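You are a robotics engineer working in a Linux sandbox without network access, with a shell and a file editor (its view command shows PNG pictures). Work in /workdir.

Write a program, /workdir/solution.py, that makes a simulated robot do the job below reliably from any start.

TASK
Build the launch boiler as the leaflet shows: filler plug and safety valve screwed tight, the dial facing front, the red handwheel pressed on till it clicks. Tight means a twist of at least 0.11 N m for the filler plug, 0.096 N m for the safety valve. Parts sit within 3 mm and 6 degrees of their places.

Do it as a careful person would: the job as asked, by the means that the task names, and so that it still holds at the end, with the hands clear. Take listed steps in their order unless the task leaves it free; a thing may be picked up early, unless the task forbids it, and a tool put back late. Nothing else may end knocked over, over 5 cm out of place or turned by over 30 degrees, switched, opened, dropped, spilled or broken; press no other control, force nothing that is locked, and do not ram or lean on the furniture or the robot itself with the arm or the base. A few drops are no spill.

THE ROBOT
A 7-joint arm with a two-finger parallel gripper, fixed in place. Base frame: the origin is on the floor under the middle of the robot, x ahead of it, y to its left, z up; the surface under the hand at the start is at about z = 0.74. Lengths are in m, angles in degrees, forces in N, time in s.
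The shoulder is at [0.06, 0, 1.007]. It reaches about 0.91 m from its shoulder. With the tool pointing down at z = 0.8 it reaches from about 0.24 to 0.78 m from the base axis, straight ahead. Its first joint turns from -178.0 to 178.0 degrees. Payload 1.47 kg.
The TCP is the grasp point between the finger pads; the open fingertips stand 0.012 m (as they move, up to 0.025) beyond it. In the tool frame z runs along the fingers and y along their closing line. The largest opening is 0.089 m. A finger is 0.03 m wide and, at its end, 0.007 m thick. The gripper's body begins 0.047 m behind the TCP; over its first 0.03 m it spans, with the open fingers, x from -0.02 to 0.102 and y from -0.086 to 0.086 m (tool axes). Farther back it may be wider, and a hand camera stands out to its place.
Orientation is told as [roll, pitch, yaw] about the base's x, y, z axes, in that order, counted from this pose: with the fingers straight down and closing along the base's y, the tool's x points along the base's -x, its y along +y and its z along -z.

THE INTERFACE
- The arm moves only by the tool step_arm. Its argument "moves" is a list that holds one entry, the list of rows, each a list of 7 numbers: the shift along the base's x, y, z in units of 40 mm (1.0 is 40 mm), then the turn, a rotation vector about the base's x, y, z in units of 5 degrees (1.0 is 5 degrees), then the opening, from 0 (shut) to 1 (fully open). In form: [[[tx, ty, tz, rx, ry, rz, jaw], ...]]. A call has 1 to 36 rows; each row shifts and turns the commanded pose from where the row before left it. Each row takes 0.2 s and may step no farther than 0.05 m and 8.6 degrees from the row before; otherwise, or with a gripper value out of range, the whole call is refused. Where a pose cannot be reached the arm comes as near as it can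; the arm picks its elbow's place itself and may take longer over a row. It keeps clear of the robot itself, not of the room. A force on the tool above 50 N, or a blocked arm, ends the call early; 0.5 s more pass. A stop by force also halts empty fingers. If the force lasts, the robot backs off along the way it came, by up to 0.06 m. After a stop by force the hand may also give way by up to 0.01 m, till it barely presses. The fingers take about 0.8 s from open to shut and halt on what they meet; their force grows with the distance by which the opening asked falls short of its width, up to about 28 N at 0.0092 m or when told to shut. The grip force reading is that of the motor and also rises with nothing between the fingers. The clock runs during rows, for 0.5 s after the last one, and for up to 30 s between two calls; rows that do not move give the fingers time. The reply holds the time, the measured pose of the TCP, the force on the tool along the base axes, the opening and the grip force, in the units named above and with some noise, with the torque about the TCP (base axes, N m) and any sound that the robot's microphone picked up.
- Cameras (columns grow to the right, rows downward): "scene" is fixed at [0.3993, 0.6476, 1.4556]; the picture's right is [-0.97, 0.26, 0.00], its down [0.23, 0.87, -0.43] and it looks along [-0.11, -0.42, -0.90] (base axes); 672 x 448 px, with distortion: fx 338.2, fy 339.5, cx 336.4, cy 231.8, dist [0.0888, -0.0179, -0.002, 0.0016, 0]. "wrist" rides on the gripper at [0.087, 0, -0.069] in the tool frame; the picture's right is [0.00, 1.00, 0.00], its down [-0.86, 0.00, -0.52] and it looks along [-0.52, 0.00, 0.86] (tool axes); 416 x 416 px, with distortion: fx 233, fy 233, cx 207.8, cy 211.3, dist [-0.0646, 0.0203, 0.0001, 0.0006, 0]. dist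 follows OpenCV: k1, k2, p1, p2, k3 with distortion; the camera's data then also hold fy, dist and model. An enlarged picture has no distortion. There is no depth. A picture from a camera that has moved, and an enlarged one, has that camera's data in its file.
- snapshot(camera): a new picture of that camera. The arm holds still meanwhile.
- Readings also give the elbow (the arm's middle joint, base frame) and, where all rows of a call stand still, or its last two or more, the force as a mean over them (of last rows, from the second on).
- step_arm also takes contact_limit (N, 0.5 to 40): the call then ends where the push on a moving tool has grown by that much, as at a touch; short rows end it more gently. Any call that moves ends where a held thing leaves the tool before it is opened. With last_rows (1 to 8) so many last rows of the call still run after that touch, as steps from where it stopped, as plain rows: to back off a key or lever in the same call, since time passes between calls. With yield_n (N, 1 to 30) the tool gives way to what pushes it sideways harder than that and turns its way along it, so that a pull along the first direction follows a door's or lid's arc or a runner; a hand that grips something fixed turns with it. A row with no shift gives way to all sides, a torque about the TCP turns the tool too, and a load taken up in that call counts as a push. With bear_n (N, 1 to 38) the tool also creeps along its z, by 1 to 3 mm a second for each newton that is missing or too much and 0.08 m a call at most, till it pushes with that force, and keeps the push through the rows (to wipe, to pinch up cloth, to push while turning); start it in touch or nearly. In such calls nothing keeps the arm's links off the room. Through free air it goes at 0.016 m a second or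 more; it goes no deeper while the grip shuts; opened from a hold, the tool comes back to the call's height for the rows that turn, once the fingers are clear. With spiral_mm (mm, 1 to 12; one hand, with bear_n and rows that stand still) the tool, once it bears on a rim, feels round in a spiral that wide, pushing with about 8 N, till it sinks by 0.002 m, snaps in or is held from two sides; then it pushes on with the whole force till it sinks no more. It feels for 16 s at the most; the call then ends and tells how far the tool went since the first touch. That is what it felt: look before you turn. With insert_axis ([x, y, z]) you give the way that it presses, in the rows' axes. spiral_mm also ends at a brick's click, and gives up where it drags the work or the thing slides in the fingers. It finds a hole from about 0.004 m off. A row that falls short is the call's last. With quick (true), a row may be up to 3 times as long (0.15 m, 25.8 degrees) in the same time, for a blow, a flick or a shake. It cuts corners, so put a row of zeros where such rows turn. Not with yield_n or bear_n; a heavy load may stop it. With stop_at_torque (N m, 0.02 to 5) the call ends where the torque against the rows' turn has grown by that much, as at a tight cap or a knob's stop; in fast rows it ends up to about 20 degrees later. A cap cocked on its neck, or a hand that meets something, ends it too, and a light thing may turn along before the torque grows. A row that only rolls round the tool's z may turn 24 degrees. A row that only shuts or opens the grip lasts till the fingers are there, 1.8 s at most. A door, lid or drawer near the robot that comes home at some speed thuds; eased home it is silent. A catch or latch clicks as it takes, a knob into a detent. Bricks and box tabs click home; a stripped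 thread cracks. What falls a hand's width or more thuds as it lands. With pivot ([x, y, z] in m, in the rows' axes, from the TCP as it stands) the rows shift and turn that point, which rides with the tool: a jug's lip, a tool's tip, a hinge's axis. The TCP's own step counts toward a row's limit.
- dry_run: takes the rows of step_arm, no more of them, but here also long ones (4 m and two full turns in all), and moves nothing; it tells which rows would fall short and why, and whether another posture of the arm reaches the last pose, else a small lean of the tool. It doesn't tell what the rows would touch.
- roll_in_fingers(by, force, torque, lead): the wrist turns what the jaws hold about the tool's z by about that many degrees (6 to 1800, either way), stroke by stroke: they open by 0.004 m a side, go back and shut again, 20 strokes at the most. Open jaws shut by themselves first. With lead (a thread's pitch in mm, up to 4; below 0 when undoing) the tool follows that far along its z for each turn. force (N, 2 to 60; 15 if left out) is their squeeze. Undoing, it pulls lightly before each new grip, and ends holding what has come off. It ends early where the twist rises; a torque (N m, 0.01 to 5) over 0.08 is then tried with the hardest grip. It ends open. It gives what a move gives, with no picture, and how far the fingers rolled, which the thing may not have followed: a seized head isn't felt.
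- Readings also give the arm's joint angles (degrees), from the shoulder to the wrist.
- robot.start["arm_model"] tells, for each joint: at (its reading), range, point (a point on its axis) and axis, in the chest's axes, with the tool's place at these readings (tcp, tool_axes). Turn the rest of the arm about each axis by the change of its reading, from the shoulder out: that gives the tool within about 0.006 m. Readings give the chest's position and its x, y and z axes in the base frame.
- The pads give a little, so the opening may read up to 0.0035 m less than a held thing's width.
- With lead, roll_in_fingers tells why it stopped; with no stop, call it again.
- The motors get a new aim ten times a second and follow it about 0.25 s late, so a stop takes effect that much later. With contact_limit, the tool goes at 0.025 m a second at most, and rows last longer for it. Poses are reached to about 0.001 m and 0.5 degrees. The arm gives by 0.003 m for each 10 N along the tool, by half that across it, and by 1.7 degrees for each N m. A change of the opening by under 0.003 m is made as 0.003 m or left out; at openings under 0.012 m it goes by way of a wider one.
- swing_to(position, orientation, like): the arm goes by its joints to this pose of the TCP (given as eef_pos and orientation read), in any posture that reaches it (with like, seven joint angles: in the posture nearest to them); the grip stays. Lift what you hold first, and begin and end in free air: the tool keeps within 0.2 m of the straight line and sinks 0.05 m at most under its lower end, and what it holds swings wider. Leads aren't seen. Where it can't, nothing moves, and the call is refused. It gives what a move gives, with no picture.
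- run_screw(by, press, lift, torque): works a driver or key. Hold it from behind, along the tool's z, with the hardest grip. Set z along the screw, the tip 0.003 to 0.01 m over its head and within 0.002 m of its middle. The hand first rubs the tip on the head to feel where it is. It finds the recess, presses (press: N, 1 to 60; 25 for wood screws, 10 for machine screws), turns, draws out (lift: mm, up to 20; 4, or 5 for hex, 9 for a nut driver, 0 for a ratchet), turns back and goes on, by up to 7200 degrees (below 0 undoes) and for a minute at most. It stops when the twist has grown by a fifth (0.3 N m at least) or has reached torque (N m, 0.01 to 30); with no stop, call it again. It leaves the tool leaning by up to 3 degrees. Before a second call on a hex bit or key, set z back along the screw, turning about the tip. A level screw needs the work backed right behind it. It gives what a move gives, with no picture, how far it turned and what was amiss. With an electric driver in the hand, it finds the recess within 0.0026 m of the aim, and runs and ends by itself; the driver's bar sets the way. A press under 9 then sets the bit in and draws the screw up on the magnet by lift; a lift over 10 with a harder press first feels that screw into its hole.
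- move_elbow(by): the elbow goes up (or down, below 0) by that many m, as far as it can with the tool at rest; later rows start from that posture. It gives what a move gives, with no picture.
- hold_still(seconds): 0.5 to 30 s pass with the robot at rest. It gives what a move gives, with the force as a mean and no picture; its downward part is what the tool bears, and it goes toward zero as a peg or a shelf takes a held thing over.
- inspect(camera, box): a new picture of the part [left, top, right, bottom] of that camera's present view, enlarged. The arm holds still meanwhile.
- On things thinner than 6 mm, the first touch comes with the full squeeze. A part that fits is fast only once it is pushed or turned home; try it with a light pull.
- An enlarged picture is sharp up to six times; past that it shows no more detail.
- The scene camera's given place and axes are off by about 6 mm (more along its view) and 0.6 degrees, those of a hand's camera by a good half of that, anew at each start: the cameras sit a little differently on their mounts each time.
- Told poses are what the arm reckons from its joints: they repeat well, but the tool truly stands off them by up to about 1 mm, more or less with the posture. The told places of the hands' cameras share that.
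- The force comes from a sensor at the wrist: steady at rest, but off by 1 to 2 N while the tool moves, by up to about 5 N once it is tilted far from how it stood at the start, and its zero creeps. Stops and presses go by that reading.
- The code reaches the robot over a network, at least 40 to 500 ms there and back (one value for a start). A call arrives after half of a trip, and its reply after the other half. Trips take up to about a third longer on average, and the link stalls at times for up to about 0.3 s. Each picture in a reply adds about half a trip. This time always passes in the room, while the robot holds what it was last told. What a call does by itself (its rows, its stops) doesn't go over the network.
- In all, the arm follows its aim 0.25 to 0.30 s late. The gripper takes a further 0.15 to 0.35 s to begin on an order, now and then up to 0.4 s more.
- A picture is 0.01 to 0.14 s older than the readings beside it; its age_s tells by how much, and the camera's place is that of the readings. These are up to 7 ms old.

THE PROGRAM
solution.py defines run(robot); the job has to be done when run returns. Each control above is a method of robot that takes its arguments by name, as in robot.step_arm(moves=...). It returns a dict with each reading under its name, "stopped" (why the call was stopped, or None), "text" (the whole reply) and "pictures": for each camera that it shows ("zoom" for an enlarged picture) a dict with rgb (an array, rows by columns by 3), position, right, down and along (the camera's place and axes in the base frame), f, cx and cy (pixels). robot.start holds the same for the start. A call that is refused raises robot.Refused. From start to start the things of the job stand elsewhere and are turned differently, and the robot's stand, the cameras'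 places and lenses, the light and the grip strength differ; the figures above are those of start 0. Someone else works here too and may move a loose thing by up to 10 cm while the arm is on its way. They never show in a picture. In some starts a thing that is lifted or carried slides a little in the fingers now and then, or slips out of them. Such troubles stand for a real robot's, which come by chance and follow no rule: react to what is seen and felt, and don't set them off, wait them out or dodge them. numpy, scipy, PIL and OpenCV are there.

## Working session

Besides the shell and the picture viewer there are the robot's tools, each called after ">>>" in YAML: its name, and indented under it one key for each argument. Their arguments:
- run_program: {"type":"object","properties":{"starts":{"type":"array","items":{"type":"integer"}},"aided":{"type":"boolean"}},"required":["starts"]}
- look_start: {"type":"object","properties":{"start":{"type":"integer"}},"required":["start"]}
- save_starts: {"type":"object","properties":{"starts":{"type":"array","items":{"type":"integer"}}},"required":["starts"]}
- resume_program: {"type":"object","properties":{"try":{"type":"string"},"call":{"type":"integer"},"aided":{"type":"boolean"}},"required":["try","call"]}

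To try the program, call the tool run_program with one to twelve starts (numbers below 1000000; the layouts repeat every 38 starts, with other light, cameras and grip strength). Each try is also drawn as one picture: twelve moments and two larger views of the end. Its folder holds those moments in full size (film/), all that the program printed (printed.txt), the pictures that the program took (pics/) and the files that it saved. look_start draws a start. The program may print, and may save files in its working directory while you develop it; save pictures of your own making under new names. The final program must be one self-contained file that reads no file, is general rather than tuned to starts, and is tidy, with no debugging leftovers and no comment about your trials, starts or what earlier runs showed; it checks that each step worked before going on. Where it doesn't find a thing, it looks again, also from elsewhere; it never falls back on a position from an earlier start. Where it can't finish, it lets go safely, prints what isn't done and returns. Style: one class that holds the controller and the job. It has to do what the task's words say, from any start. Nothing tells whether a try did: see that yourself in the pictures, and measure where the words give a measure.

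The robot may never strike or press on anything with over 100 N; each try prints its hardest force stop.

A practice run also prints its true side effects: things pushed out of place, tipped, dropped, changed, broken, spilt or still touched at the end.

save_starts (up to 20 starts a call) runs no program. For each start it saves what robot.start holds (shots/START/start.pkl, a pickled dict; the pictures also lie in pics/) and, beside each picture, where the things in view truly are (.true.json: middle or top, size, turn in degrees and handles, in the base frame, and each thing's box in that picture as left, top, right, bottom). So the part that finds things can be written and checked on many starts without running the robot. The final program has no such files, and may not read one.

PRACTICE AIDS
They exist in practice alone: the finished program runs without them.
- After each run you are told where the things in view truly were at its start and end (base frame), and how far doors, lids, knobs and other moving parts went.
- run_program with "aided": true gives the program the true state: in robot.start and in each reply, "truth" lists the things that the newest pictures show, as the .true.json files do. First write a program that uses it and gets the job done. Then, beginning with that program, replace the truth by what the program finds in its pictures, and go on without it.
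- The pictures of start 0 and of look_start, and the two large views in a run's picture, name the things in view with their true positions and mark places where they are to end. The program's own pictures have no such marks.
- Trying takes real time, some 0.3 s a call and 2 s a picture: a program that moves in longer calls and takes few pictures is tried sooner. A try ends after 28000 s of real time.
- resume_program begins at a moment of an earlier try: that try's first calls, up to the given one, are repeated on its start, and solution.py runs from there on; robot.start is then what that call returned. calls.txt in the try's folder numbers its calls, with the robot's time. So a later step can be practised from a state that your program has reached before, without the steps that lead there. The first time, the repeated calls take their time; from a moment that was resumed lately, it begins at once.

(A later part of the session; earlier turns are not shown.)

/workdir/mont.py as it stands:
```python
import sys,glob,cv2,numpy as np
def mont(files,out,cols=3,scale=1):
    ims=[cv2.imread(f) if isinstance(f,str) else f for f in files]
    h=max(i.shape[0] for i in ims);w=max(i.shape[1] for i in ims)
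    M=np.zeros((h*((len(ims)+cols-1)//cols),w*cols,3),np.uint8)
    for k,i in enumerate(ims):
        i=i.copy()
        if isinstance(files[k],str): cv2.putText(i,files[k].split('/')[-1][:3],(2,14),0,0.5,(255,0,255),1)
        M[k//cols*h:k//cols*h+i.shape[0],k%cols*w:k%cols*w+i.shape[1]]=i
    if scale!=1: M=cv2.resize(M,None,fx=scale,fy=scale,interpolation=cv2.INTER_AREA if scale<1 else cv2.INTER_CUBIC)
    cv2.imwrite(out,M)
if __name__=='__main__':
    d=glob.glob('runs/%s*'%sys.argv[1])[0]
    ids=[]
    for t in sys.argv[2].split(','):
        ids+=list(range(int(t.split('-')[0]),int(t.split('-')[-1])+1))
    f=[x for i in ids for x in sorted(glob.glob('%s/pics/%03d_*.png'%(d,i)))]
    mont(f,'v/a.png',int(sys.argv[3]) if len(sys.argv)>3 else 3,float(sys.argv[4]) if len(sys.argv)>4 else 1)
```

```bash
cd /workdir && sed -n 360,720p src/50_control.py; cat dev/keep.py dev/resume.py dev/run_all.py dev/x1.py
```

```text
                centre = moved(board, (x, y, 0))
                self.go_to_viewpoint(centre, heading(centre) + azimuth, elevation, 360)
                views.append(self.look(moved(board, [(x + dx, y + dy, 0) for dx in (-130, 130) for dy in (-130, 130)]), 0.6))
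            self.find_missing(self.steady(views), (x - 150, x + 150), (y - 150, y + 150))
        if part.T is None:
            views = self.steady(self.sweep()[0])
            self.check_places(views)
            self.find_missing(views, (-480, 540), (-242, 240))
        if part.T is None:
            raise Setback(f'the {part.name} was not found')

    def check_places(self, views):
        """Forgets the places of loose parts that the views show to be empty."""
        for part in self.things.values():
            if part.kind in KINDS and part.T is not None and not part.built and part is not self.held:
                middle = moved(part.T, part.shape.middle)
                own = best_views(self.prepare(views, part), middle, 2)
                if own and in_sight(own[0], moved(part.T, part.shape.cloud[::20])).mean() > 0.7:
                    one = fitted(part.kind, part.T, own, (3, 2, 1.2), (1.5, 1.5, 0.5, 2, 2, 2))
                    if one.support < 0.33 and one.inside < one.outside + 0.15:
                        self.say('gone', part.name, 's%.2f i%.2f o%.2f' % (one.support, one.inside, one.outside))  # DEV
                        part.T, part.last_seen = None, middle

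    def look_at(self, part, T, margin=8.0):
        return self.look(moved(T, np.where(CORNERS, part.shape.high + margin, part.shape.low - margin)))

    def locate(self, part):
        """Finds where a part lies now, from above and from the side; gives the views."""
        for _ in range(3):
            if part.T is None:
                self.search_for(part)
            middle = moved(part.T, part.shape.middle)
            self.go_to_viewpoint(middle, heading(middle) + 50, 85, 240, subject=part)
            self.check_places([self.look(middle + 150 * sphere(20) * (1, 1, 0))])
            for other in [thing for thing in self.things.values() if thing.T is None and thing.last_seen is not None]:
                if other is not part and other.T is None and np.linalg.norm(other.last_seen - middle) < 200:
                    self.search_for(other)
            if part.T is None:
                continue
            views = [self.look_at(part, part.T, 12)]
            self.go_to_viewpoint(middle, heading(middle) - 50, 48, 150 + part.shape.reach, subject=part)
            views = self.prepare(views + [self.look_at(part, part.T, 12)], part)
            for view in views:
                view.play = 0.6
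            one = polished(part.kind, part.T, views)
            if part.kind in LOOSE or one.support < 0.5:
                one = max([one] + [polished(part.kind, other.T, views) for other in sightings(
                    part.kind, [middle], views, self.things['board'].T)[:1]], key=lambda one: one.worth)
            self.say('located', part.name, self.where(one.T), 's%.2f i%.2f o%.2f' % (one.support, one.inside, one.outside), 'moved %.1f' % np.linalg.norm(moved(one.T, part.shape.middle) - middle))  # DEV
            if one.support > 0.42 and (one.inside > one.outside or part.kind == 'shield'):
                part.T = one.T
                return views
            part.T, part.last_seen = None, middle
        raise Setback(f'the {part.name} was not made out')

    # -------------------------------------------------------------- choosing a grip

    def stance(self, hold, T, cloud, drop):
        """For each offset of a hold on a part at T: what it costs, the opening to come or go with, and the lift it needs."""
        tool = T @ hold.frame
        corners = moved(tool, hand_corners(hold.width))
        corners = corners[corners[:, 2] < corners[:, 2].min() + 14]
        floor = self.ground_gap(corners + (hold.offsets @ tool[:3, :3].T)[:, None])
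        lift = np.clip(1.5 - floor, 0, drop)
        costs, openings = np.full((2, len(floor)), np.inf)
        usable = floor + lift > 1
        if usable.any():
            shut = hand_gaps(tool, hold.width, cloud, hold.offsets[usable], most=8.0)
            for spare, penalty in ((6.5, 0), (3.0, 0.4)):
                opening = min(OPEN, hold.width + 2 * spare)
                gap = np.minimum(shut, hand_gaps(tool, opening, cloud, hold.offsets[usable], most=8.0))
                cost = np.full(len(floor), np.inf)
                cost[usable] = np.where(gap > 1, 2 / np.maximum(gap, 1), np.inf) + penalty
                openings[cost < costs], costs = opening, np.minimum(cost, costs)
        return costs + 1 / np.maximum(floor + lift, 1) + lift / 3, openings, lift

    def best_stances(self, hold, poses, cloud, bound, drop=0.0):
        """For each offset of a hold, the cheapest of the part's (cost, pose) pairs: its cost, pose and opening."""
        best, openings, chosen = np.full(len(hold.costs), np.inf), np.zeros(len(hold.costs)), np.zeros((len(hold.costs), 4, 4))
        for extra, T in poses:
            extra += lean_cost(T @ hold.frame)
            if extra >= bound:
                continue
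            costs, opening, lift = self.stance(hold, T, cloud, drop)
            better = costs + extra < np.minimum(best, bound)
            if better.any():
                tool = T @ hold.frame @ pose(hold.offsets[np.where(better, costs, np.inf).argmin()])
                joints = joints_for(self.arm, tool)
                if joints is not None and self.forearm_is_clear(joints, cloud) and self.raised(tool, tool[2, 3] + 30, joints):
                    costs += extra + awkwardness(joints)
                    better = costs < best
                    best[better], openings[better], chosen[better] = costs[better], opening[better], T
                    chosen[better, 2, 3] += lift[better]
        return best, chosen, openings

    def plan_move(self, part, T, goals, bound, drop=0.0):
        """The cheapest grip that takes the part from T to one of the (cost, pose) pairs which goals(hold) gives."""
        traits, cloud = KINDS[part.kind], self.obstacles(part)
        if traits.round and abs(T[2, 2]) < 0.95:
            T = T @ turn(Z, heading(T[2, :2]))
        starts = [(0, about_middle(part.kind, T, flip) @ spin) for flip in traits.flips
                  for spin in (traits.turns if traits.round else traits.turns[:1])]
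        hopes = [(hold.costs.min() + min(lean_cost(start @ hold.frame) for _, start in starts)
                  + min((cost + lean_cost(goal @ hold.frame) for cost, goal in goals(hold)), default=np.inf), hold)
                 for hold in holds(part.kind)]
        plan = None
        for hope, hold in sorted(hopes, key=lambda one: one[0]):
            if hope + 0.7 >= bound:
                break
            taking, start, opening = self.best_stances(hold, starts, cloud, bound)
            if np.isfinite(taking).any():
                leaving, goal, release = self.best_stances(hold, goals(hold), cloud, bound - taking.min(), drop)
                k = (hold.costs + taking + leaving).argmin()
                if hold.costs[k] + taking[k] + leaving[k] < bound:
                    bound = hold.costs[k] + taking[k] + leaving[k]
                    plan = SimpleNamespace(cost=bound, start=start[k], goal=goal[k], opening=opening[k], release=release[k],
                                           width=hold.width, grip=inverse(hold.frame @ pose(hold.offsets[k])), pitch=hold.pitch,
                                           contact=hold.centres[k] - hold.offsets[k], final=False)
        return plan

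    def free_spots(self, part, count):
        """Places on the board with room to put a part down, best first."""
        board = self.things['board']
        spots = moved(board.T, [(x, y, 0) for x in range(-300, 400, 10) for y in range(-180, 90, 10)])
        cloud = self.obstacles(part)
        room = cKDTree(cloud[:, :2]).query(spots[:, :2])[0]
        tall = cKDTree(cloud[cloud[:, 2] > board.T[2, 3] + 25, :2]).query(spots[:, :2])[0]
        costs = 40 / np.maximum(room - 0.7 * part.shape.reach, 1) + 80 / np.maximum(tall, 1) \
            + abs(np.linalg.norm(spots[:, :2], axis=1) - 500) / 150
        chosen = []
        for _ in range(count):
            chosen.append(spots[costs.argmin()])
            costs[np.linalg.norm(spots - chosen[-1], axis=1) < 90] = np.inf
        return chosen

    def resting(self, part, spot, attitude):
        """The pose of a part that is turned so and touches the board at the spot."""
        T = attitude @ pose(-part.shape.middle)
        return pose(spot - Z * moved(T, part.shape.cloud)[:, 2].min()) @ T

    def plan(self, part, seat):
        """A move into the part's seat if there is one; else one that stands it up, or lays it down handier."""
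        plan = self.plan_final(part, part.T, seat, 7) or self.plan_standing(part, part.T)
        return plan or self.plan_final(part, part.T, seat, 12) or self.plan_lying(part, seat)

    def plan_final(self, part, T, seat, bound):
        goals = [(0, seat @ spin) for spin in KINDS[part.kind].turns]
        plan = self.plan_move(part, T, lambda hold: goals, bound)
        if plan is not None:
            plan.final = True
        return plan

    def plan_standing(self, part, T):
        shape = part.shape
        base = shape.cloud[shape.cloud[:, 2] < shape.low[2] + 0.1, :2].max(0).min()
        lean = 0.45 * heading((shape.middle[2] - shape.low[2], base))
        if lean < 7 and part.kind != 'saddle':
            return None
        spots = self.free_spots(part, 2)

        @lru_cache(None)
        def goals(axis, sign):
            return [(rank / 3 + share / 2, self.resting(part, spot, turn(Z, yaw) @ turn(axis, -sign * lean * share)))
                    for rank, spot in enumerate(spots) for share in (0, 1)[:1 + abs(sign)] for yaw in range(0, 360, 30)]
        return self.plan_move(part, T, lambda hold: goals(tuple(hold.axis), int(np.sign(hold.pitch))), 10, 5.0)

    def plan_lying(self, part, seat):
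        attitude = turn(Y, 90) if KINDS[part.kind].round else swing(np.eye(3)[abs(part.T[2, :3]).argmax()] * np.sign(
            part.T[2, abs(part.T[2, :3]).argmax()]), Z)
        if attitude[2, 2] < -0.5:
            attitude = turn(KINDS[part.kind].lands[0][0], 90)
        for spot in self.free_spots(part, 3):
            for yaw in (180, 90, -90, 135, -135):
                T = self.resting(part, spot, turn(Z, heading(spot) + yaw - heading(attitude[:3, 2])) @ attitude)
                goals = [(0, T), (0, about_middle(part.kind, T, turn(Z, 180)))][:1 + KINDS[part.kind].round]
                plan = self.plan_move(part, part.T, lambda hold: goals, 12, 3.0)
                if plan and (self.plan_final(part, T, seat, 7) or self.plan_standing(part, T)):
                    return plan
        raise Setback(f'no grip for the {part.name}')

    # -------------------------------------------------------------- handling

    def reach_for(self, part, plan, views):
        """Looks at a part once more from just over it, and puts the open fingers round it."""
        tool = plan.start @ inverse(plan.grip)
        own = moved(inverse(tool), moved(plan.start, part.shape.cloud))
        back = shift(z=max(-70, min(own[:, 2].min() - tip_reach(plan.opening) - 10, -25)))
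        self.set_opening(max(plan.opening, min(self.opening, plan.opening + 20)))
        self.travel(tool @ back)
        last = self.prepare([self.look_at(part, part.T)], part)
        one = fitted(part.kind, part.T, last + views, (2, 1.2, 0.7, 0.5), (2, 2, 2, 3, 3, 3))
        support = edge_support(part.shape, one.T, last)[0]
        self.say('hover', self.where(one.T), 's%.2f last %.2f' % (one.support, support))  # DEV
        if support < 0.35:
            part.T, part.last_seen = None, tool[:3, 3]
            raise Setback(f'the {part.name} is no longer there')
        tool, part.T = one.T @ inverse(part.T) @ tool, one.T @ inverse(part.T) @ plan.start
        if self.opening != plan.opening:
            self.set_opening(plan.opening)
        self.follow([tool @ back], step=10, rest=0)
        if self.follow([tool @ shift(z=-8)], step=4, rest=0, contact_limit=4) or self.follow([tool], step=1.5, contact_limit=4):
            if self.off_by(tool) > 1.5:
                self.follow([self.tool @ back], step=10)
                raise Setback(f'the fingers met something on the way to the {part.name}')
        self.settle_at(tool, 0.5)

    def pick(self, part, plan, views):
        """Takes a part as planned and lifts it clear."""
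        self.reach_for(part, plan, views)
        x, _, z = moved(inverse(self.tool) @ part.T @ inverse(plan.grip), plan.contact) - plan.contact
        self.set_opening(plan.width - 12)
        self.say('grip', 'w%.1f of %.1f' % (self.width, plan.width), self.reply['grasp_force'], self.force, np.round((x, z), 1))  # DEV
        if not -4 < self.width - plan.width < 3:
            self.let_go(plan.opening)
            raise Setback(f'the fingers missed the {part.name}')
        part.grip, part.width, part.contact, self.held = shift(x, 0, z) @ plan.grip, self.width, plan.contact, part
        out = part.T[:3, 2] if part.T[2, 2] > 0.99 else Z
        if self.follow([pose(out * 14) @ self.aim], step=3, rest=0):
            raise Setback(f'the {part.name} did not come free')
        above = self.raised(self.aim, self.aim[2, 3] + 25, self.joints)
        if above is not None:
            self.follow([above[0]], step=10, rest=0)

    def let_go(self, opening, back=40.0):
        """Opens the fingers and draws them away."""
        if self.held is not None:
            self.held.T, self.held = self.tool @ self.held.grip, None
        self.set_opening(opening)
        self.follow([self.aim @ shift(z=-12)], step=4, rest=0)
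        self.follow([self.aim @ shift(z=12 - back)], step=12)

    def check_grip(self, part):
        """Sees how the held part sits between the fingers; gives the view."""
        view = self.look_at(part, self.tool @ part.grip, 12)
        T = self.tool @ part.grip
        own, about = self.prepare([view], part), self.tool @ pose(part.contact)
        one = fitted(part.kind, T, own, (2, 1.2, 0.7, 0.5), (0.5, 0.5, 0.5, 1, 2, 1), about)
        slid = max((fitted(part.kind, about @ shift(z=z) @ turn(Y, pitch) @ inverse(about) @ T, own, (4, 2.5, 1.5, 1, 0.7, 0.5),
                           (2, 0.5, 4, 1, 10, 1), about) for z in (0, 4, 8) for pitch in (0, -12, 12)), key=lambda one: one.support)
        self.say('in hand s%.2f' % one.support, self.where(inverse(about) @ one.T @ inverse(T) @ about, 1), 'slid s%.2f' % slid.support, self.where(inverse(about) @ slid.T @ inverse(T) @ about, 1), 'i%.2f o%.2f' % (one.inside, one.outside))  # DEV
        if slid.support > one.support + 0.06:
            one = slid
        if one.support < 0.25 and one.inside < one.outside + 0.1:
            self.lose_load()
        part.grip = inverse(self.tool) @ one.T
        return view

    def sight_assembly(self, views, *subjects):
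        """Fits the built parts to the views; gives the shift that takes their poses to where the arm finds them from here."""
        names = dict.fromkeys(['bedplate'] + ['barrel'] * self.things['barrel'].built + [thing.name for thing in subjects])
        things = [[self.things[name].shape, self.things[name].T, self.prepare(views, self.things[name]),
                   {'bedplate': (1e-3,) * 6, 'barrel': (1, 0.3, 0.2, 1, 0.1, 0.3)}.get(name, (0.4, 0.4, 0.1, 0.3, 0.3, 0.5))]
                  for name in names]
        lens = fit_lens(things, [view for thing in things for view in thing[2]], self.lens, (2.5, 1.5, 1, 0.7, 0.5), (1.0, 0.15))
        for name, thing in zip(names, things):
            self.say('  ', name, self.where(inverse(self.things[name].T) @ thing[1], 1), 's%.2f n%d' % edge_support(*thing[:3]))  # DEV
            self.things[name].T = thing[1]
        return views[0].told @ self.lens @ inverse(views[0].told @ lens)

    def set_in(self, part, plan, host, seat):
        """Brings the held part over its seat, aims by sight and lowers it in."""
        entry = KINDS[part.kind].entry
        seat = seat @ inverse(host.T @ seat) @ plan.goal
        tool = plan.goal @ inverse(part.grip)
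        self.travel(shift(z=entry + 12) @ tool, 25)
        for _ in range(3):
            views = [self.check_grip(part), self.look((host.T @ seat)[:3, 3] + 130 * sphere(20) * (1, 1, 0.3))]
            D = self.sight_assembly(views, host)
            goal = pose(moved(D, (host.T @ seat)[:3, 3]), (host.T @ seat)[:3, :3])
            self.say('aim', (goal - plan.goal)[:3, 3].round(2), rotation_vector(D).round(2))  # DEV
            tool = goal @ inverse(part.grip)
            if self.off_by(shift(z=entry + 12) @ tool) < 3:
                break
            self.travel(shift(z=entry + 12) @ tool, 10)
        self.lower(tool, entry)
        self.say('seated', self.where(inverse(goal) @ self.tool @ part.grip, 1), self.force, self.reply['text'][-150:] if 'click' in self.reply['text'] else '')  # DEV
        if self.tool[2, 3] - tool[2, 3] > 2 and part.kind not in TWISTS:
            rows = self.rows_to([self.aim] * 3, self.aim)
            self.step(rows, bear_n=20 if part.kind == 'wheel' else 8, spiral_mm=3, insert_axis=[0, 0, -1])
            self.say('spiral', self.where(inverse(goal) @ self.tool @ part.grip, 1), self.reply['text'])  # DEV
        self.let_go(plan.release)
        one = fitted(part.kind, part.T, self.prepare([self.look_at(part, part.T)], part), give=(1, 1, 2, 3, 3, 3))
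        self.say('result', self.where(inverse(goal) @ one.T, 1), 's%.2f' % one.support)  # DEV
        part.T, part.built = host.T @ seat, True

    def lower(self, tool, entry):
        """Lowers the tool straight down to a pose and a little beyond, until it touches."""
        above = shift(z=entry + 2.5) @ tool
        if not self.follow([above], step=3, contact_limit=3):
            self.settle_at(above, 0.25)
            self.follow([shift(z=-entry - 4.5) @ self.aim], step=0.8, contact_limit=3)

    def set_down(self, part, plan):
        """Puts the held part on the board."""
        self.travel(shift(z=25) @ plan.goal @ inverse(part.grip), 25)
        self.check_grip(part)
        tool = plan.goal @ inverse(part.grip)
        self.follow([shift(z=5) @ tool], step=4, contact_limit=3) or self.follow([shift(z=-1) @ tool], step=0.8, contact_limit=2)
        self.say('down', self.where(inverse(tool) @ self.tool, 1))  # DEV
        self.let_go(plan.release)
        attitude = swing(part.T[:3, 2], Z) @ pose(rotation=part.T[:3, :3]) if part.T[2, 2] > 0.9 else pose(rotation=part.T[:3, :3])
        part.T = self.resting(part, moved(part.T, part.shape.middle) * (1, 1, 0) + Z * (self.table + BOARD_THICKNESS), attitude)

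    def tighten(self, part):
        """Screws a part that stands in its bush down tight."""
        hold = next(hold for hold in holds(part.kind) if hold.pitch == 0)
        centred = hold.offsets[abs(hold.offsets[:, 0]) < 0.1]
        tip = {'plug': 11, 'valve': 9}[part.kind]
        grip = inverse(shift(z=tip + tip_reach(hold.width)) @ TOOL_DOWN)
        self.things['x'] = part; del self.things['x']  # DEV
        view = self.look_at(part, part.T)
        one = max((fitted(part.kind, part.T @ shift(z=z) @ turn(Z, a), self.prepare([view], part), give=(0.5, 0.5, 3, 1, 1, 20))
                   for z in (2, 5) for a in (0, 20, 40)), key=lambda one: one.support)
        self.say('standing', self.where(inverse(part.T) @ one.T, 1), 's%.2f' % one.support)  # DEV
        T = part.T @ shift(z=(inverse(part.T) @ one.T)[2, 3]) @ turn(Z, heading((inverse(part.T) @ one.T)[:3, 0]))
        tools = [T @ turn(Z, a) @ inverse(grip) for a in range(0, 360, 60)]
        tool = min(tools, key=lambda tool: abs(joints_for(self.arm, tool)[6]) if joints_for(self.arm, tool) is not None else 999)
        self.set_opening(hold.width + 10)
        self.travel(shift(z=40) @ tool)
        self.follow([tool], step=3, contact_limit=4)
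        self.settle_at(tool)
        for _ in range(4):
            self.note(self.robot.roll_in_fingers(by=1800, torque=1.3 * TWISTS[part.kind], lead=1.0))
            self.say('roll', self.where(inverse(tool) @ self.tool, 1), self.reply['stopped'], self.reply['text'])  # DEV
            if self.reply['stopped'] or 'tight' in self.reply['text']:
                break
        self.let_go(hold.width + 10)
        one = max((fitted(part.kind, part.T @ shift(z=z) @ turn(Z, a), self.prepare([self.look_at(part, part.T)], part), give=(0.5, 0.5, 3, 1, 1, 20))
                   for z in (2,) for a in (0,)), key=lambda one: one.support)
        self.say('screwed', self.where(inverse(part.T) @ one.T, 1), 's%.2f' % one.support)  # DEV

    def install(self, part, host, seat):
        """Gets one part into its place, trying again after setbacks."""
        for _ in range(8):
            try:
                self.tag = part.name  # DEV
                views = self.locate(part)
                plan = self.plan(part, host.T @ seat)
                self.say('plan', part.name, 'final' if plan.final else 'via', 'cost %.1f pitch %.0f w%.0f open %.0f/%.0f' % (plan.cost, plan.pitch, plan.width, plan.opening, plan.release), 'tip', moved(inverse(plan.grip), Z * tip_reach(plan.width)).round(1))  # DEV
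                self.pick(part, plan, views)
                if not plan.final:
                    self.set_down(part, plan)
                    continue
                self.set_in(part, plan, host, seat)
                if part.kind in TWISTS:
                    self.tighten(part)
                return
            except Setback as setback:
                print(setback)
                if self.held is not None: raise  # DEV
        raise Setback(f'the {part.name} could not be put in its place')

    def build(self):
        self.tag = 'cal'  # DEV
        self.find_bedplate()
        self.tag = 'sweep'  # DEV
        self.survey()
        for name, host, seat in STEPS:
            self.install(self.things[name], self.things[host], seat)
            self.checkpoint(name)  # DEV

    def keep(self, view, picture):
        import pickle
        p = dict(picture); p['rgb'] = cv2.imencode('.jpg', p['rgb'].clip(0, 255).astype(np.uint8), [cv2.IMWRITE_JPEG_QUALITY, 96, cv2.IMWRITE_JPEG_SAMPLING_FACTOR, cv2.IMWRITE_JPEG_SAMPLING_FACTOR_444])[1].ravel()
        self.kept = getattr(self, 'kept', -1) + 1
        pickle.dump(dict(picture=p, n=self.kept, tool=view.tool, width=view.width, tag=getattr(self, 'tag', ''), lens=self.lens, mount=self.mount, time=self.reply['time'],
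                         things={n: t.T for n, t in self.things.items()}, held=self.held and (self.held.name, self.held.grip)), open('log.pkl', 'ab'))

    def dump(self, **more):
        import pickle
        pickle.dump(dict(lens=self.lens, mount=self.mount, table=self.table, things={n: t.T for n, t in self.things.items()}, start={k: v for k, v in self.robot.start.items() if k != 'pictures'}, **more), open('log.pkl', 'ab'))

    def say(self, *what):
        import time
        print('[%d %.0fs p%d]' % (self.robot.calls, self.reply['time'], getattr(self, 'kept', 0)), *what, flush=True)

    def where(self, T, raw=False):
        if not raw: T = inverse(self.things['board'].T) @ T
        v = rotation_vector(T)
        return '(%.1f %.1f %.1f | %.1f %.1f %.1f)' % (*T[:3, 3], *(v if raw else (angle_between(T[:3, 2], Z), heading(T[:3, 2]), heading(T[:3, 0]))))

    def checkpoint(self, name):
        import pickle, time
        state = {k: v for k, v in vars(self).items() if k not in ('robot', 'things', 'reply')}
        state['things'] = {n: {k: v for k, v in vars(t).items() if k != 'shape'} for n, t in self.things.items()}
        pickle.dump(dict(checkpoint=name, call=self.robot.calls, state=state), open('log.pkl', 'ab'))
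        self.say('== done', name, 'cpu %.0f' % time.process_time())


class Counted:
    def __init__(self, robot): self._r = robot; self.calls = 0; self.start = robot.start; self.Refused = robot.Refused
    def __getattr__(self, name):
        f = getattr(self._r, name)
        def call(**k):
            self.calls += 1
            return f(**k)
        return call


def resumed(robot, run, after):
    import pickle
    np.set_printoptions(precision=2, suppress=True, linewidth=200)
    f = open('/workdir/runs/%s/log.pkl' % run, 'rb')
    while 1:
        c = pickle.load(f)
        if c.get('checkpoint') == after: break
    b = BoilerBuilder.__new__(BoilerBuilder); vars(b).update(c['state']); b.robot = Counted(robot); b.robot.calls = c['call']
    b.things = {n: SimpleNamespace(shape=SHAPES[t['kind']], **t) for n, t in b.things.items()}
    if not hasattr(b, 'camera'): b.camera = pickle.load(open('/workdir/shots/%d/start.pkl' % int(run.split('start')[1]), 'rb'))['pictures']['wrist']
    b.kept = -1
    b.note(b.robot.hold_still(seconds=0.5))
    return b

class Counted:
    def __init__(self, robot): self._r = robot; self.calls = 0; self.start = robot.start; self.Refused = robot.Refused
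    def __getattr__(self, name):
        f = getattr(self._r, name)
        def call(**k):
            self.calls += 1
            return f(**k)
        return call


def run(robot):
    np.set_printoptions(precision=2, suppress=True, linewidth=200)
    b = BoilerBuilder(Counted(robot))
    try:
        b.build()
    finally:
        b.dump()
        import resource; print('mem', resource.getrusage(0).ru_maxrss // 1024)

def run(robot):
    import time; t0=time.time()
    b = resumed(robot, '015_start23', 'wick 2')
    part = b.things['saddle 1']; host = b.things['bedplate']; seat = shift(62.3)
    views = b.locate(part); plan = b.plan(part, host.T @ seat); b.pick(part, plan, views)
    tool = plan.goal @ inverse(part.grip); up = shift(z=22) @ tool
    b.travel(up, 25)
    def err(t, ref): print(t, 'err', (b.tool - ref)[:3, 3], rotation_vector(b.tool @ inverse(ref)), 'F', b.force, b.reply.get('mean force'), b.reply['time'], b.reply['stopped'] and b.reply['stopped'][:60])
    err('arrive', up)
    for k in range(3):
        aim = b.aim; b.note(robot.hold_still(seconds=0.5)); b.aim = aim; err('still', up)
    print(sorted(b.reply))
    views = [b.check_grip(part), b.look((host.T @ seat)[:3, 3] + 130 * sphere(20) * (1, 1, 0.3))]
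    D = b.sight_assembly(views, host); goal = pose(moved(D, plan.goal[:3, 3]), plan.goal[:3, :3]); tool = goal @ inverse(part.grip)
    side = host.T[:3, 0]; print('side', side)
    for mode, off in (('plain', 0), ('plain', 1.3), ('bear', 1.3), ('yield', 1.3), ('yield', -1.3), ('loop', 1.3), ('loop', -1.3)):
        print('--', mode, off)
        ref = pose(side * off) @ tool
        b.follow([shift(z=12.5) @ ref], step=3, rest=3); err('above', shift(z=12.5) @ ref); base = np.array(b.reply['mean force'])
        if mode == 'plain':
            for z in (10, 8.5, 7, 5.5, 4, 2, 0, -1.5):
                b.follow([shift(z=z) @ ref], step=1, rest=3); err('z%.1f' % z, tool)
        elif mode == 'bear':
            b.step(b.rows_to([b.aim] * 10, b.aim), bear_n=5, insert_axis=[0, 0, -1]); err('bear', tool)
        elif mode == 'yield':
            b.step(b.rows_to([b.aim] * 15, b.aim), bear_n=5, yield_n=1, insert_axis=[0, 0, -1]); err('yield', tool)
        else:
            for k in range(14):
                F = np.array(b.reply['mean force']) - base
                d = np.r_[np.clip(F[:2] / 4, -0.6, 0.6), -np.clip((5 - F[2]) / 2.5, -1, 2)]
                b.follow([pose(d) @ b.aim], step=1, rest=3); err('loop', tool)
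                if b.tool[2, 3] - tool[2, 3] < 1.5 and b.reply['mean force'][2] - base[2] > 3: break
        b.follow([shift(z=12.5 - (b.tool[2, 3] - tool[2, 3])) @ b.tool], step=3)
    print(time.time()-t0)
```

```bash
cd /workdir && cat runs/016_start23/printed.txt | cut -c1-220 | head -80; cat dv.py
```

```text
[179 415s p2] located saddle 1 (-158.3 39.2 0.2 | 0.2 -70.3 -0.1) s0.90 i0.82 o0.07 moved 0.9
[182 426s p3] hover (-158.3 38.8 0.5 | 0.1 -56.7 -0.1) s0.94 last 0.98
[188 438s p3] grip w12.0 of 12.0 27.3 [0.6 0.5 0.3] [ 0.3 -0.2]
arrive err [ 1.61 -0.18  0.74] [-0.13 -0.11 -0.14] F [ 0.7  0.4 -2.4] None 446.7 None
still err [1.41 0.02 0.84] [-0.13 -0.11 -0.14] F [ 0.5  0.6 -2.4] [0.58, 0.51, -2.43] 448.1 None
still err [ 1.41 -0.08  0.74] [-0.13 -0.11 -0.14] F [ 0.6  0.3 -2.5] [0.57, 0.49, -2.43] 449.5 None
still err [ 1.41 -0.08  0.74] [-0.13 -0.11 -0.14] F [ 0.4  0.4 -2.2] [0.56, 0.49, -2.37] 451.0 None
['chest axes', 'chest position', 'eef_pos', 'elbow', 'ft_torque', 'grasp_force', 'joint angles', 'mean force', 'orientation', 'pictures', 'stopped', 'text', 'time', 'width', 'wrist_force']
[192 451s p4] in hand s0.95 (-0.4 0.1 -0.3 | -0.0 -0.1 0.1) slid s0.97 (-0.8 0.1 -0.1 | -0.1 -0.4 0.2) i0.97 o0.78
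[193 451s p5]    bedplate (-0.0 -0.0 0.0 | 0.0 -0.0 -0.0) s0.80 n748
side [ 0.7  -0.71  0.  ]
-- plain 0
above err [0.86 0.32 0.01] [-0.24 -0.06 -0.24] F [ 0.6  0.7 -2.4] [0.56, 0.59, -2.27] 455.2 None
z10.0 err [ 0.86  0.22 10.71] [-0.24 -0.06 -0.24] F [ 0.8  0.6 -2.3] [0.55, 0.56, -2.37] 457.4 None
z8.5 err [0.86 0.22 9.21] [-0.24 -0.06 -0.24] F [ 0.1 -0.2 -0.3] [0.1, -0.22, -0.34] 459.4 None
z7.0 err [0.66 0.12 9.01] [-0.17 -0.13 -0.14] F [-0.4 -0.8  2.8] [-0.49, -0.76, 2.5] 461.5 None
z5.5 err [0.46 0.12 8.81] [-0.1  -0.2  -0.14] F [-1.1 -1.4  4.8] [-1.14, -1.26, 4.88] 463.4 None
z4.0 err [ 0.26 -0.08  8.71] [-0.03 -0.28 -0.14] F [-2.6 -2.8  8.8] [-2.73, -2.94, 8.76] 465.4 None
z2.0 err [ 0.26 -0.08  8.51] [ 0.04 -0.21 -0.04] F [-5.8 -5.5 13.4] [-5.88, -5.68, 13.52] 467.4 None
z0.0 err [-0.24 -0.38  8.01] [ 0.04 -0.35 -0.04] F [-7.  -6.6 15.4] [-6.88, -6.49, 15.42] 469.4 None
z-1.5 err [ 0.36  0.12 -0.29] [-0.1  -0.06 -0.04] F [-0.3  1.3  1.4] [-1.97, -1.21, 4.84] 471.3 None
-- plain 1.3
above err [0.74 0.14 0.21] [-0.1  -0.2  -0.14] F [ 0.7  0.6 -2.4] [0.59, 0.45, -2.36] 475.3 None
z10.0 err [ 1.86 -0.58  9.71] [-0.1  -0.2  -0.14] F [ 0.5  0.6 -2.2] [0.57, 0.54, -2.08] 477.5 None
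z8.5 err [ 2.06 -0.48  9.71] [-0.1  -0.2  -0.14] F [0.8 0.8 0.2] [0.56, 0.61, -0.18] 479.4 None
z7.0 err [ 2.06 -0.38  9.71] [-0.24 -0.2  -0.14] F [-0.7 -0.5  4.5] [-0.75, -0.59, 4.59] 481.4 None
z5.5 err [ 2.06 -0.28  9.71] [-0.24 -0.2  -0.14] F [-1.5 -1.2  6.4] [-1.46, -1.28, 6.4] 483.4 None
z4.0 err [2.16 0.12 9.61] [-0.31 -0.27 -0.14] F [-2.3 -2.   9.6] [-2.24, -1.95, 9.63] 485.4 None
z2.0 err [1.96 0.42 9.41] [-0.24 -0.35 -0.14] F [-2.7 -2.1 12.5] [-2.72, -2.31, 12.69] 487.4 None
z0.0 err [1.96 0.52 9.41] [-0.17 -0.28 -0.04] F [-4.2 -2.7 16.3] [-4.31, -2.68, 16.31] 489.3 None
z-1.5 err [1.96 0.62 9.41] [-0.17 -0.28 -0.04] F [-5.  -3.6 18.4] [-5.0, -3.57, 18.36] 491.3 None
-- bear 1.3
above err [ 0.84 -0.46 -0.99] [-0.1  -0.2  -0.14] F [ 0.5  0.7 -2.5] [0.71, 0.46, -2.32] 495.3 None
bear err [ 2.36 -0.68  9.41] [-0.1  -0.2  -0.14] F [0.6 0.5 3.1] [0.09, -0.04, 1.99] 498.3 None
-- yield 1.3
above err [-0.16  0.14 -1.69] [ 0.33  0.08 -0.14] F [ 0.7  0.7 -2.6] [0.63, 0.61, -2.43] 501.6 None
yield err [ 0.36 -0.58 -0.39] [0.61 0.5  0.46] F [1.7 1.5 2.2] [0.21, 0.97, 0.05] 505.6 None
-- yield -1.3
above err [-0.53 -0.21 -1.88] [-0.03  0.29 -0.34] F [ 1.   0.6 -2.5] [0.81, 0.59, -2.45] 509.8 None
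yield err [-1.74  1.12  9.51] [-0.59  0.15 -0.34] F [1.3 1.1 1.3] [1.09, 0.91, 2.17] 513.8 None
-- loop 1.3
above err [ 0.24 -0.16 -1.19] [-0.1   0.36  0.16] F [ 0.6  0.8 -2.3] [0.65, 0.68, -2.34] 517.1 None
loop err [ 1.06 -0.98  9.01] [-0.1   0.36  0.26] F [ 0.4  0.9 -2. ] [0.53, 0.82, -2.06] 519.1 None
loop err [ 0.86 -0.08  8.41] [0.12 0.43 0.26] F [-0.6  2.2  0.7] [-0.5, 1.71, 0.35] 521.1 None
loop err [ 0.86 -0.08  8.41] [0.12 0.43 0.26] F [-0.8  2.8  0.8] [-0.72, 2.69, 0.89] 523.0 None
loop err [0.66 0.12 8.11] [0.11 0.29 0.26] F [-0.9  1.5  2.7] [-0.94, 1.5, 2.7] 524.7 None
loop err [ 0.26 -0.38  5.11] [-0.03  0.43  0.26] F [ 0.7  1.9 -2.8] [0.34, 1.85, -1.1] 526.5 None
loop err [ 0.26 -0.28  4.41] [-0.1   0.36  0.26] F [ 0.4  1.  -2.1] [0.4, 1.11, -2.08] 528.5 None
loop err [ 0.26 -0.18  2.31] [-0.1   0.36  0.16] F [ 0.5  0.7 -2.2] [0.74, 0.81, -2.14] 530.5 None
loop err [ 0.26 -0.08  0.61] [-0.1   0.36  0.16] F [ 0.4  0.7 -2.3] [0.48, 0.65, -2.33] 532.4 None
loop err [ 0.66  0.12 -0.39] [-0.03  0.29  0.16] F [0.9 1.  0.6] [0.61, 0.75, 0.29] 534.4 None
loop err [ 0.66  0.02 -0.39] [-0.03  0.29  0.16] F [0.1 0.  3.2] [0.11, 0.1, 3.17] 536.2 None
-- loop -1.3
above err [ 0.67 -0.61 -1.28] [-0.1   0.36  0.16] F [ 0.4  0.5 -2.6] [0.48, 0.67, -2.42] 540.2 None
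loop err [-0.04  0.42  9.41] [-0.1   0.36  0.16] F [ 0.5  0.5 -2.2] [0.59, 0.63, -2.28] 542.2 None
loop err [-0.04  0.42  7.41] [-0.17  0.29  0.26] F [ 1.2  0.  -2.4] [0.98, 0.31, -2.03] 544.3 None
loop err [0.26 0.62 5.91] [-0.17  0.29  0.26] F [ 1.4  0.3 -2.1] [1.49, -0.11, -1.88] 546.3 None
loop err [0.06 0.22 3.81] [-0.1   0.36  0.26] F [ 0.7  0.5 -2.2] [0.79, 0.4, -2.09] 548.2 None
loop err [0.16 0.32 1.91] [-0.1   0.36  0.16] F [ 0.5  0.6 -2.1] [0.6, 0.52, -2.09] 550.2 None
loop err [0.56 0.52 0.31] [-0.1   0.36  0.16] F [ 0.6  0.6 -2.1] [0.47, 0.54, -2.19] 552.2 None
loop err [ 0.36  0.32 -0.19] [-0.03  0.29  0.16] F [-0.3 -0.1  2. ] [-0.54, -0.38, 1.47] 554.2 None
126.03433084487915
import glob,pickle,json,sys,time
for _f in sorted(glob.glob('/workdir/src/[1-4]*.py')): exec(compile(open(_f).read(),_f,'exec'))
from mont import mont
np.set_printoptions(precision=2,suppress=True,linewidth=170)
def overlay(view,items,scale=1,crop=None,col=(0,255,0)):
    im=view.rgb[...,::-1].clip(0,255).astype(np.uint8); o=np.zeros(2)
    if crop is not None:
        c=project(view,crop[0]); h=crop[1]*view.f/np.linalg.norm(crop[0]-view.T[:3,3]); scale=crop[2]/(2*h); o=c-h
        im=cv2.warpAffine(im,np.array([[scale,0,-o[0]*scale],[0,scale,-o[1]*scale]]),(crop[2],crop[2]),flags=cv2.INTER_CUBIC)
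    else: im=cv2.warpAffine(im,np.array([[scale,0,0],[0,scale,0.]]),(int(im.shape[1]*scale),int(im.shape[0]*scale)),flags=cv2.INTER_CUBIC)
    for shape,T in items:
        p,t=edges_in_view(shape,T,view)
        for u in (project(view,moved(T,p))-o)*scale: cv2.circle(im,(int(u[0]*8),int(u[1]*8)),7,col,-1,cv2.LINE_AA,3)
    return im
def ortho(view,T,xr,yr,res,grid=5):
    "picture of plane z=0 of frame T with a mm grid"
    xs=np.arange(xr[0],xr[1],1/res); ys=np.arange(yr[1],yr[0],-1/res)
    P=np.stack([*np.meshgrid(xs,ys),np.zeros((len(ys),len(xs)))],-1)
    u=project(view,moved(T,P)).astype(np.float32)
    im=cv2.remap(view.rgb,u[...,0],u[...,1],cv2.INTER_CUBIC)[...,::-1].clip(0,255).astype(np.uint8).copy()
    for x in range(int(np.ceil(xr[0]/grid))*grid,int(xr[1]),grid):
        c=int(round((x-xr[0])*res))
        if x%(2*grid)==0: cv2.putText(im,str(x),(c-8,10),0,0.33,(255,255,0),1)
        for y in range(int(np.ceil(yr[0]/grid))*grid,int(yr[1]),grid):
            r=int(round((yr[1]-y)*res)); im[max(r-1,0):r+1,max(c-1,0):c+1]=(255,255,0) if (x%(2*grid)==0 and y%(2*grid)==0) else (255,0,255)
            if y%(2*grid)==0 and c<grid*res+1: cv2.putText(im,str(y),(0,r+3),0,0.33,(255,255,0),1)
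    return im
def show(T): return np.r_[T[:3,3],Rotation.from_matrix(T[:3,:3]).as_euler('xyz',degrees=True)]
def all_edges(shape,eye):
    global hidden
    h=hidden; hidden=lambda s,e,p,slack=0: np.zeros(len(p),bool)
    try: r=visible_edges(shape,eye,10**6)
    finally: hidden=h
    return r
def fitdims(build,par,inst,reaches=(2,1.5,1,0.7,0.5,0.4,0.4),sig=1.5):
    "inst: [T,views,give]"
    keys=list(par); x0=np.array([par[k] for k in keys],float); x=x0.copy(); n=len(keys)
    mk=lambda x: build(SimpleNamespace(**dict(zip(keys,x))))
    for reach in reaches:
        sh=mk(x); per=[mk(x+0.003*np.eye(n)[i]) for i in range(n)]
        H=np.zeros((n+6*len(inst),)*2); g=np.zeros(len(H)); H[:n,:n]=np.eye(n)/sig**2; g[:n]=(x0-x)/sig**2
        for k,it in enumerate(inst):
            it[0]=fit(sh,it[0],it[1],(reach,),it[2]); T=it[0]
            cols=np.r_[0:n,n+6*k:n+6*k+6]; H[cols[n:],cols[n:]]+=1/np.r_[it[2][:3],np.radians(it[2][3:])]**2
            for v in it[1]:
                eye=moved(inverse(T),v.T[:3,3]); p,t=all_edges(sh,eye)
                ok=~hidden(sh,eye,p)&in_sight(v,moved(T,p))&(np.linalg.norm(np.cross(t,unit(p-eye)),axis=1)>0.25)
                if ok.sum()<6: continue
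                m=match_edges(v,T,p[ok],t[ok],reach); J=np.zeros((ok.sum(),n))
                for i in range(n):
                    q=all_edges(per[i],eye)[0]; e=0.003
                    if len(q)!=len(p): q=all_edges(mk(x-0.003*np.eye(n)[i]),eye)[0]; e=-0.003
                    if len(q)==len(p): J[:,i]=((q-p)[ok]/e*m.by_thing[:,:3]).sum(1)
                J=np.c_[J,m.by_thing]; w=robust(m,reach)/(0.4+m.pixel_size)**2
                H[np.ix_(cols,cols)]+=(J.T*w)@J; g[cols]+=(J.T*w)@m.gaps
        d=np.linalg.solve(H,g); x+=d[:n]
        for k,it in enumerate(inst): it[0]=nudged(it[0],d[n+6*k:n+6*k+6])
    sd=np.sqrt(np.diag(np.linalg.inv(H)))[:n]
    print(' '.join('%s=%.1f%s'%(k,v,'?' if s>0.4 else '') for k,v,s in zip(keys,x,sd)),'| sup',[round(float(edge_support(mk(x),it[0],it[1])[0]),2) for it in inst])
    return mk(x)
def multistart(shape,c,views,tilt,n=24,give=(8,8,8,20,20,20)):
    best=[]
    for a in np.arange(n)*360/n:
        T=pose(c)@turn(Z,a)@turn(Y,tilt)@pose(-shape.middle)
        T=fit(shape,T,views,(5,4,3,2,1.2,0.7),give); best.append((edge_support(shape,T,views)[0],a,T))
    return max(best,key=lambda b:b[0])[2]
def stream(run):
    f=open(glob.glob('/workdir/runs/%s/log.pkl'%run)[0],'rb'); out=[]
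    while 1:
        try: out.append(pickle.load(f))
        except EOFError: return out
def as_view(k,lens=None):
    p=dict(k['picture'])
    if p['rgb'].ndim<3: p['rgb']=cv2.imdecode(p['rgb'],1)
    v=make_view(p,k['lens'] if lens is None else lens); v.rgb=p['rgb'].clip(0,255).astype(np.uint8); v.tool=k['tool']; v.width=k['width']; v.tag=k['tag']; v.k=k
    v.blockers=[(hand_model(round(v.width,1)),v.tool)]; return v
def load(run,lens=None,tags=None):
    S=stream(run); d=S[-1]
    kept=d.pop('kept') if 'kept' in d else [k for k in S if 'picture' in k]
    return d,[as_view(k,d['lens'] if lens is None else lens) for k in kept if tags is None or k['tag'].startswith(tags)]
KIND={'ceramic wick':'wick','spirit burner':'burner','brass steam dome':'dome','pressure dial':'dial','black funnel':'funnel','copper funnel top':'funnel top','oil separator':'separator','black separator top':'separator top','filler plug':'plug','black boiler saddle':'saddle','pierced side shield':'shield','copper boiler barrel':'barrel','copper exhaust bend':'bend'}
def truth(s):
    from tab import T
    return [(KIND[x['name']],np.array(x['centre'])*1000,x['tilt'],x['yaw']) for x in T[s%38]]
def survey(s,steady=True):
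    d,vs=load('*_start%d'%s if s not in (0,2,3,4,5,7,10,17,20,27,32,35) else '013_start%d'%s,tags='sweep'); B=d['things']['board']; wide=vs[1::2]; vs=vs[::2]
    wood=wood_tone(vs,B)
    for v in vs+wide: v.paints=paint_maps(v,wood)
    if steady:
        for v in vs: fit_lens([[SHAPES['board'],B,[v],(1e-3,)*6],[SHAPES['bedplate'],d['things']['bedplate'],[v],(1e-3,)*6]],[v],d['lens'],(4,2.5,1.5,1),(0.7,0.15))
    return d,B,vs,wide
```

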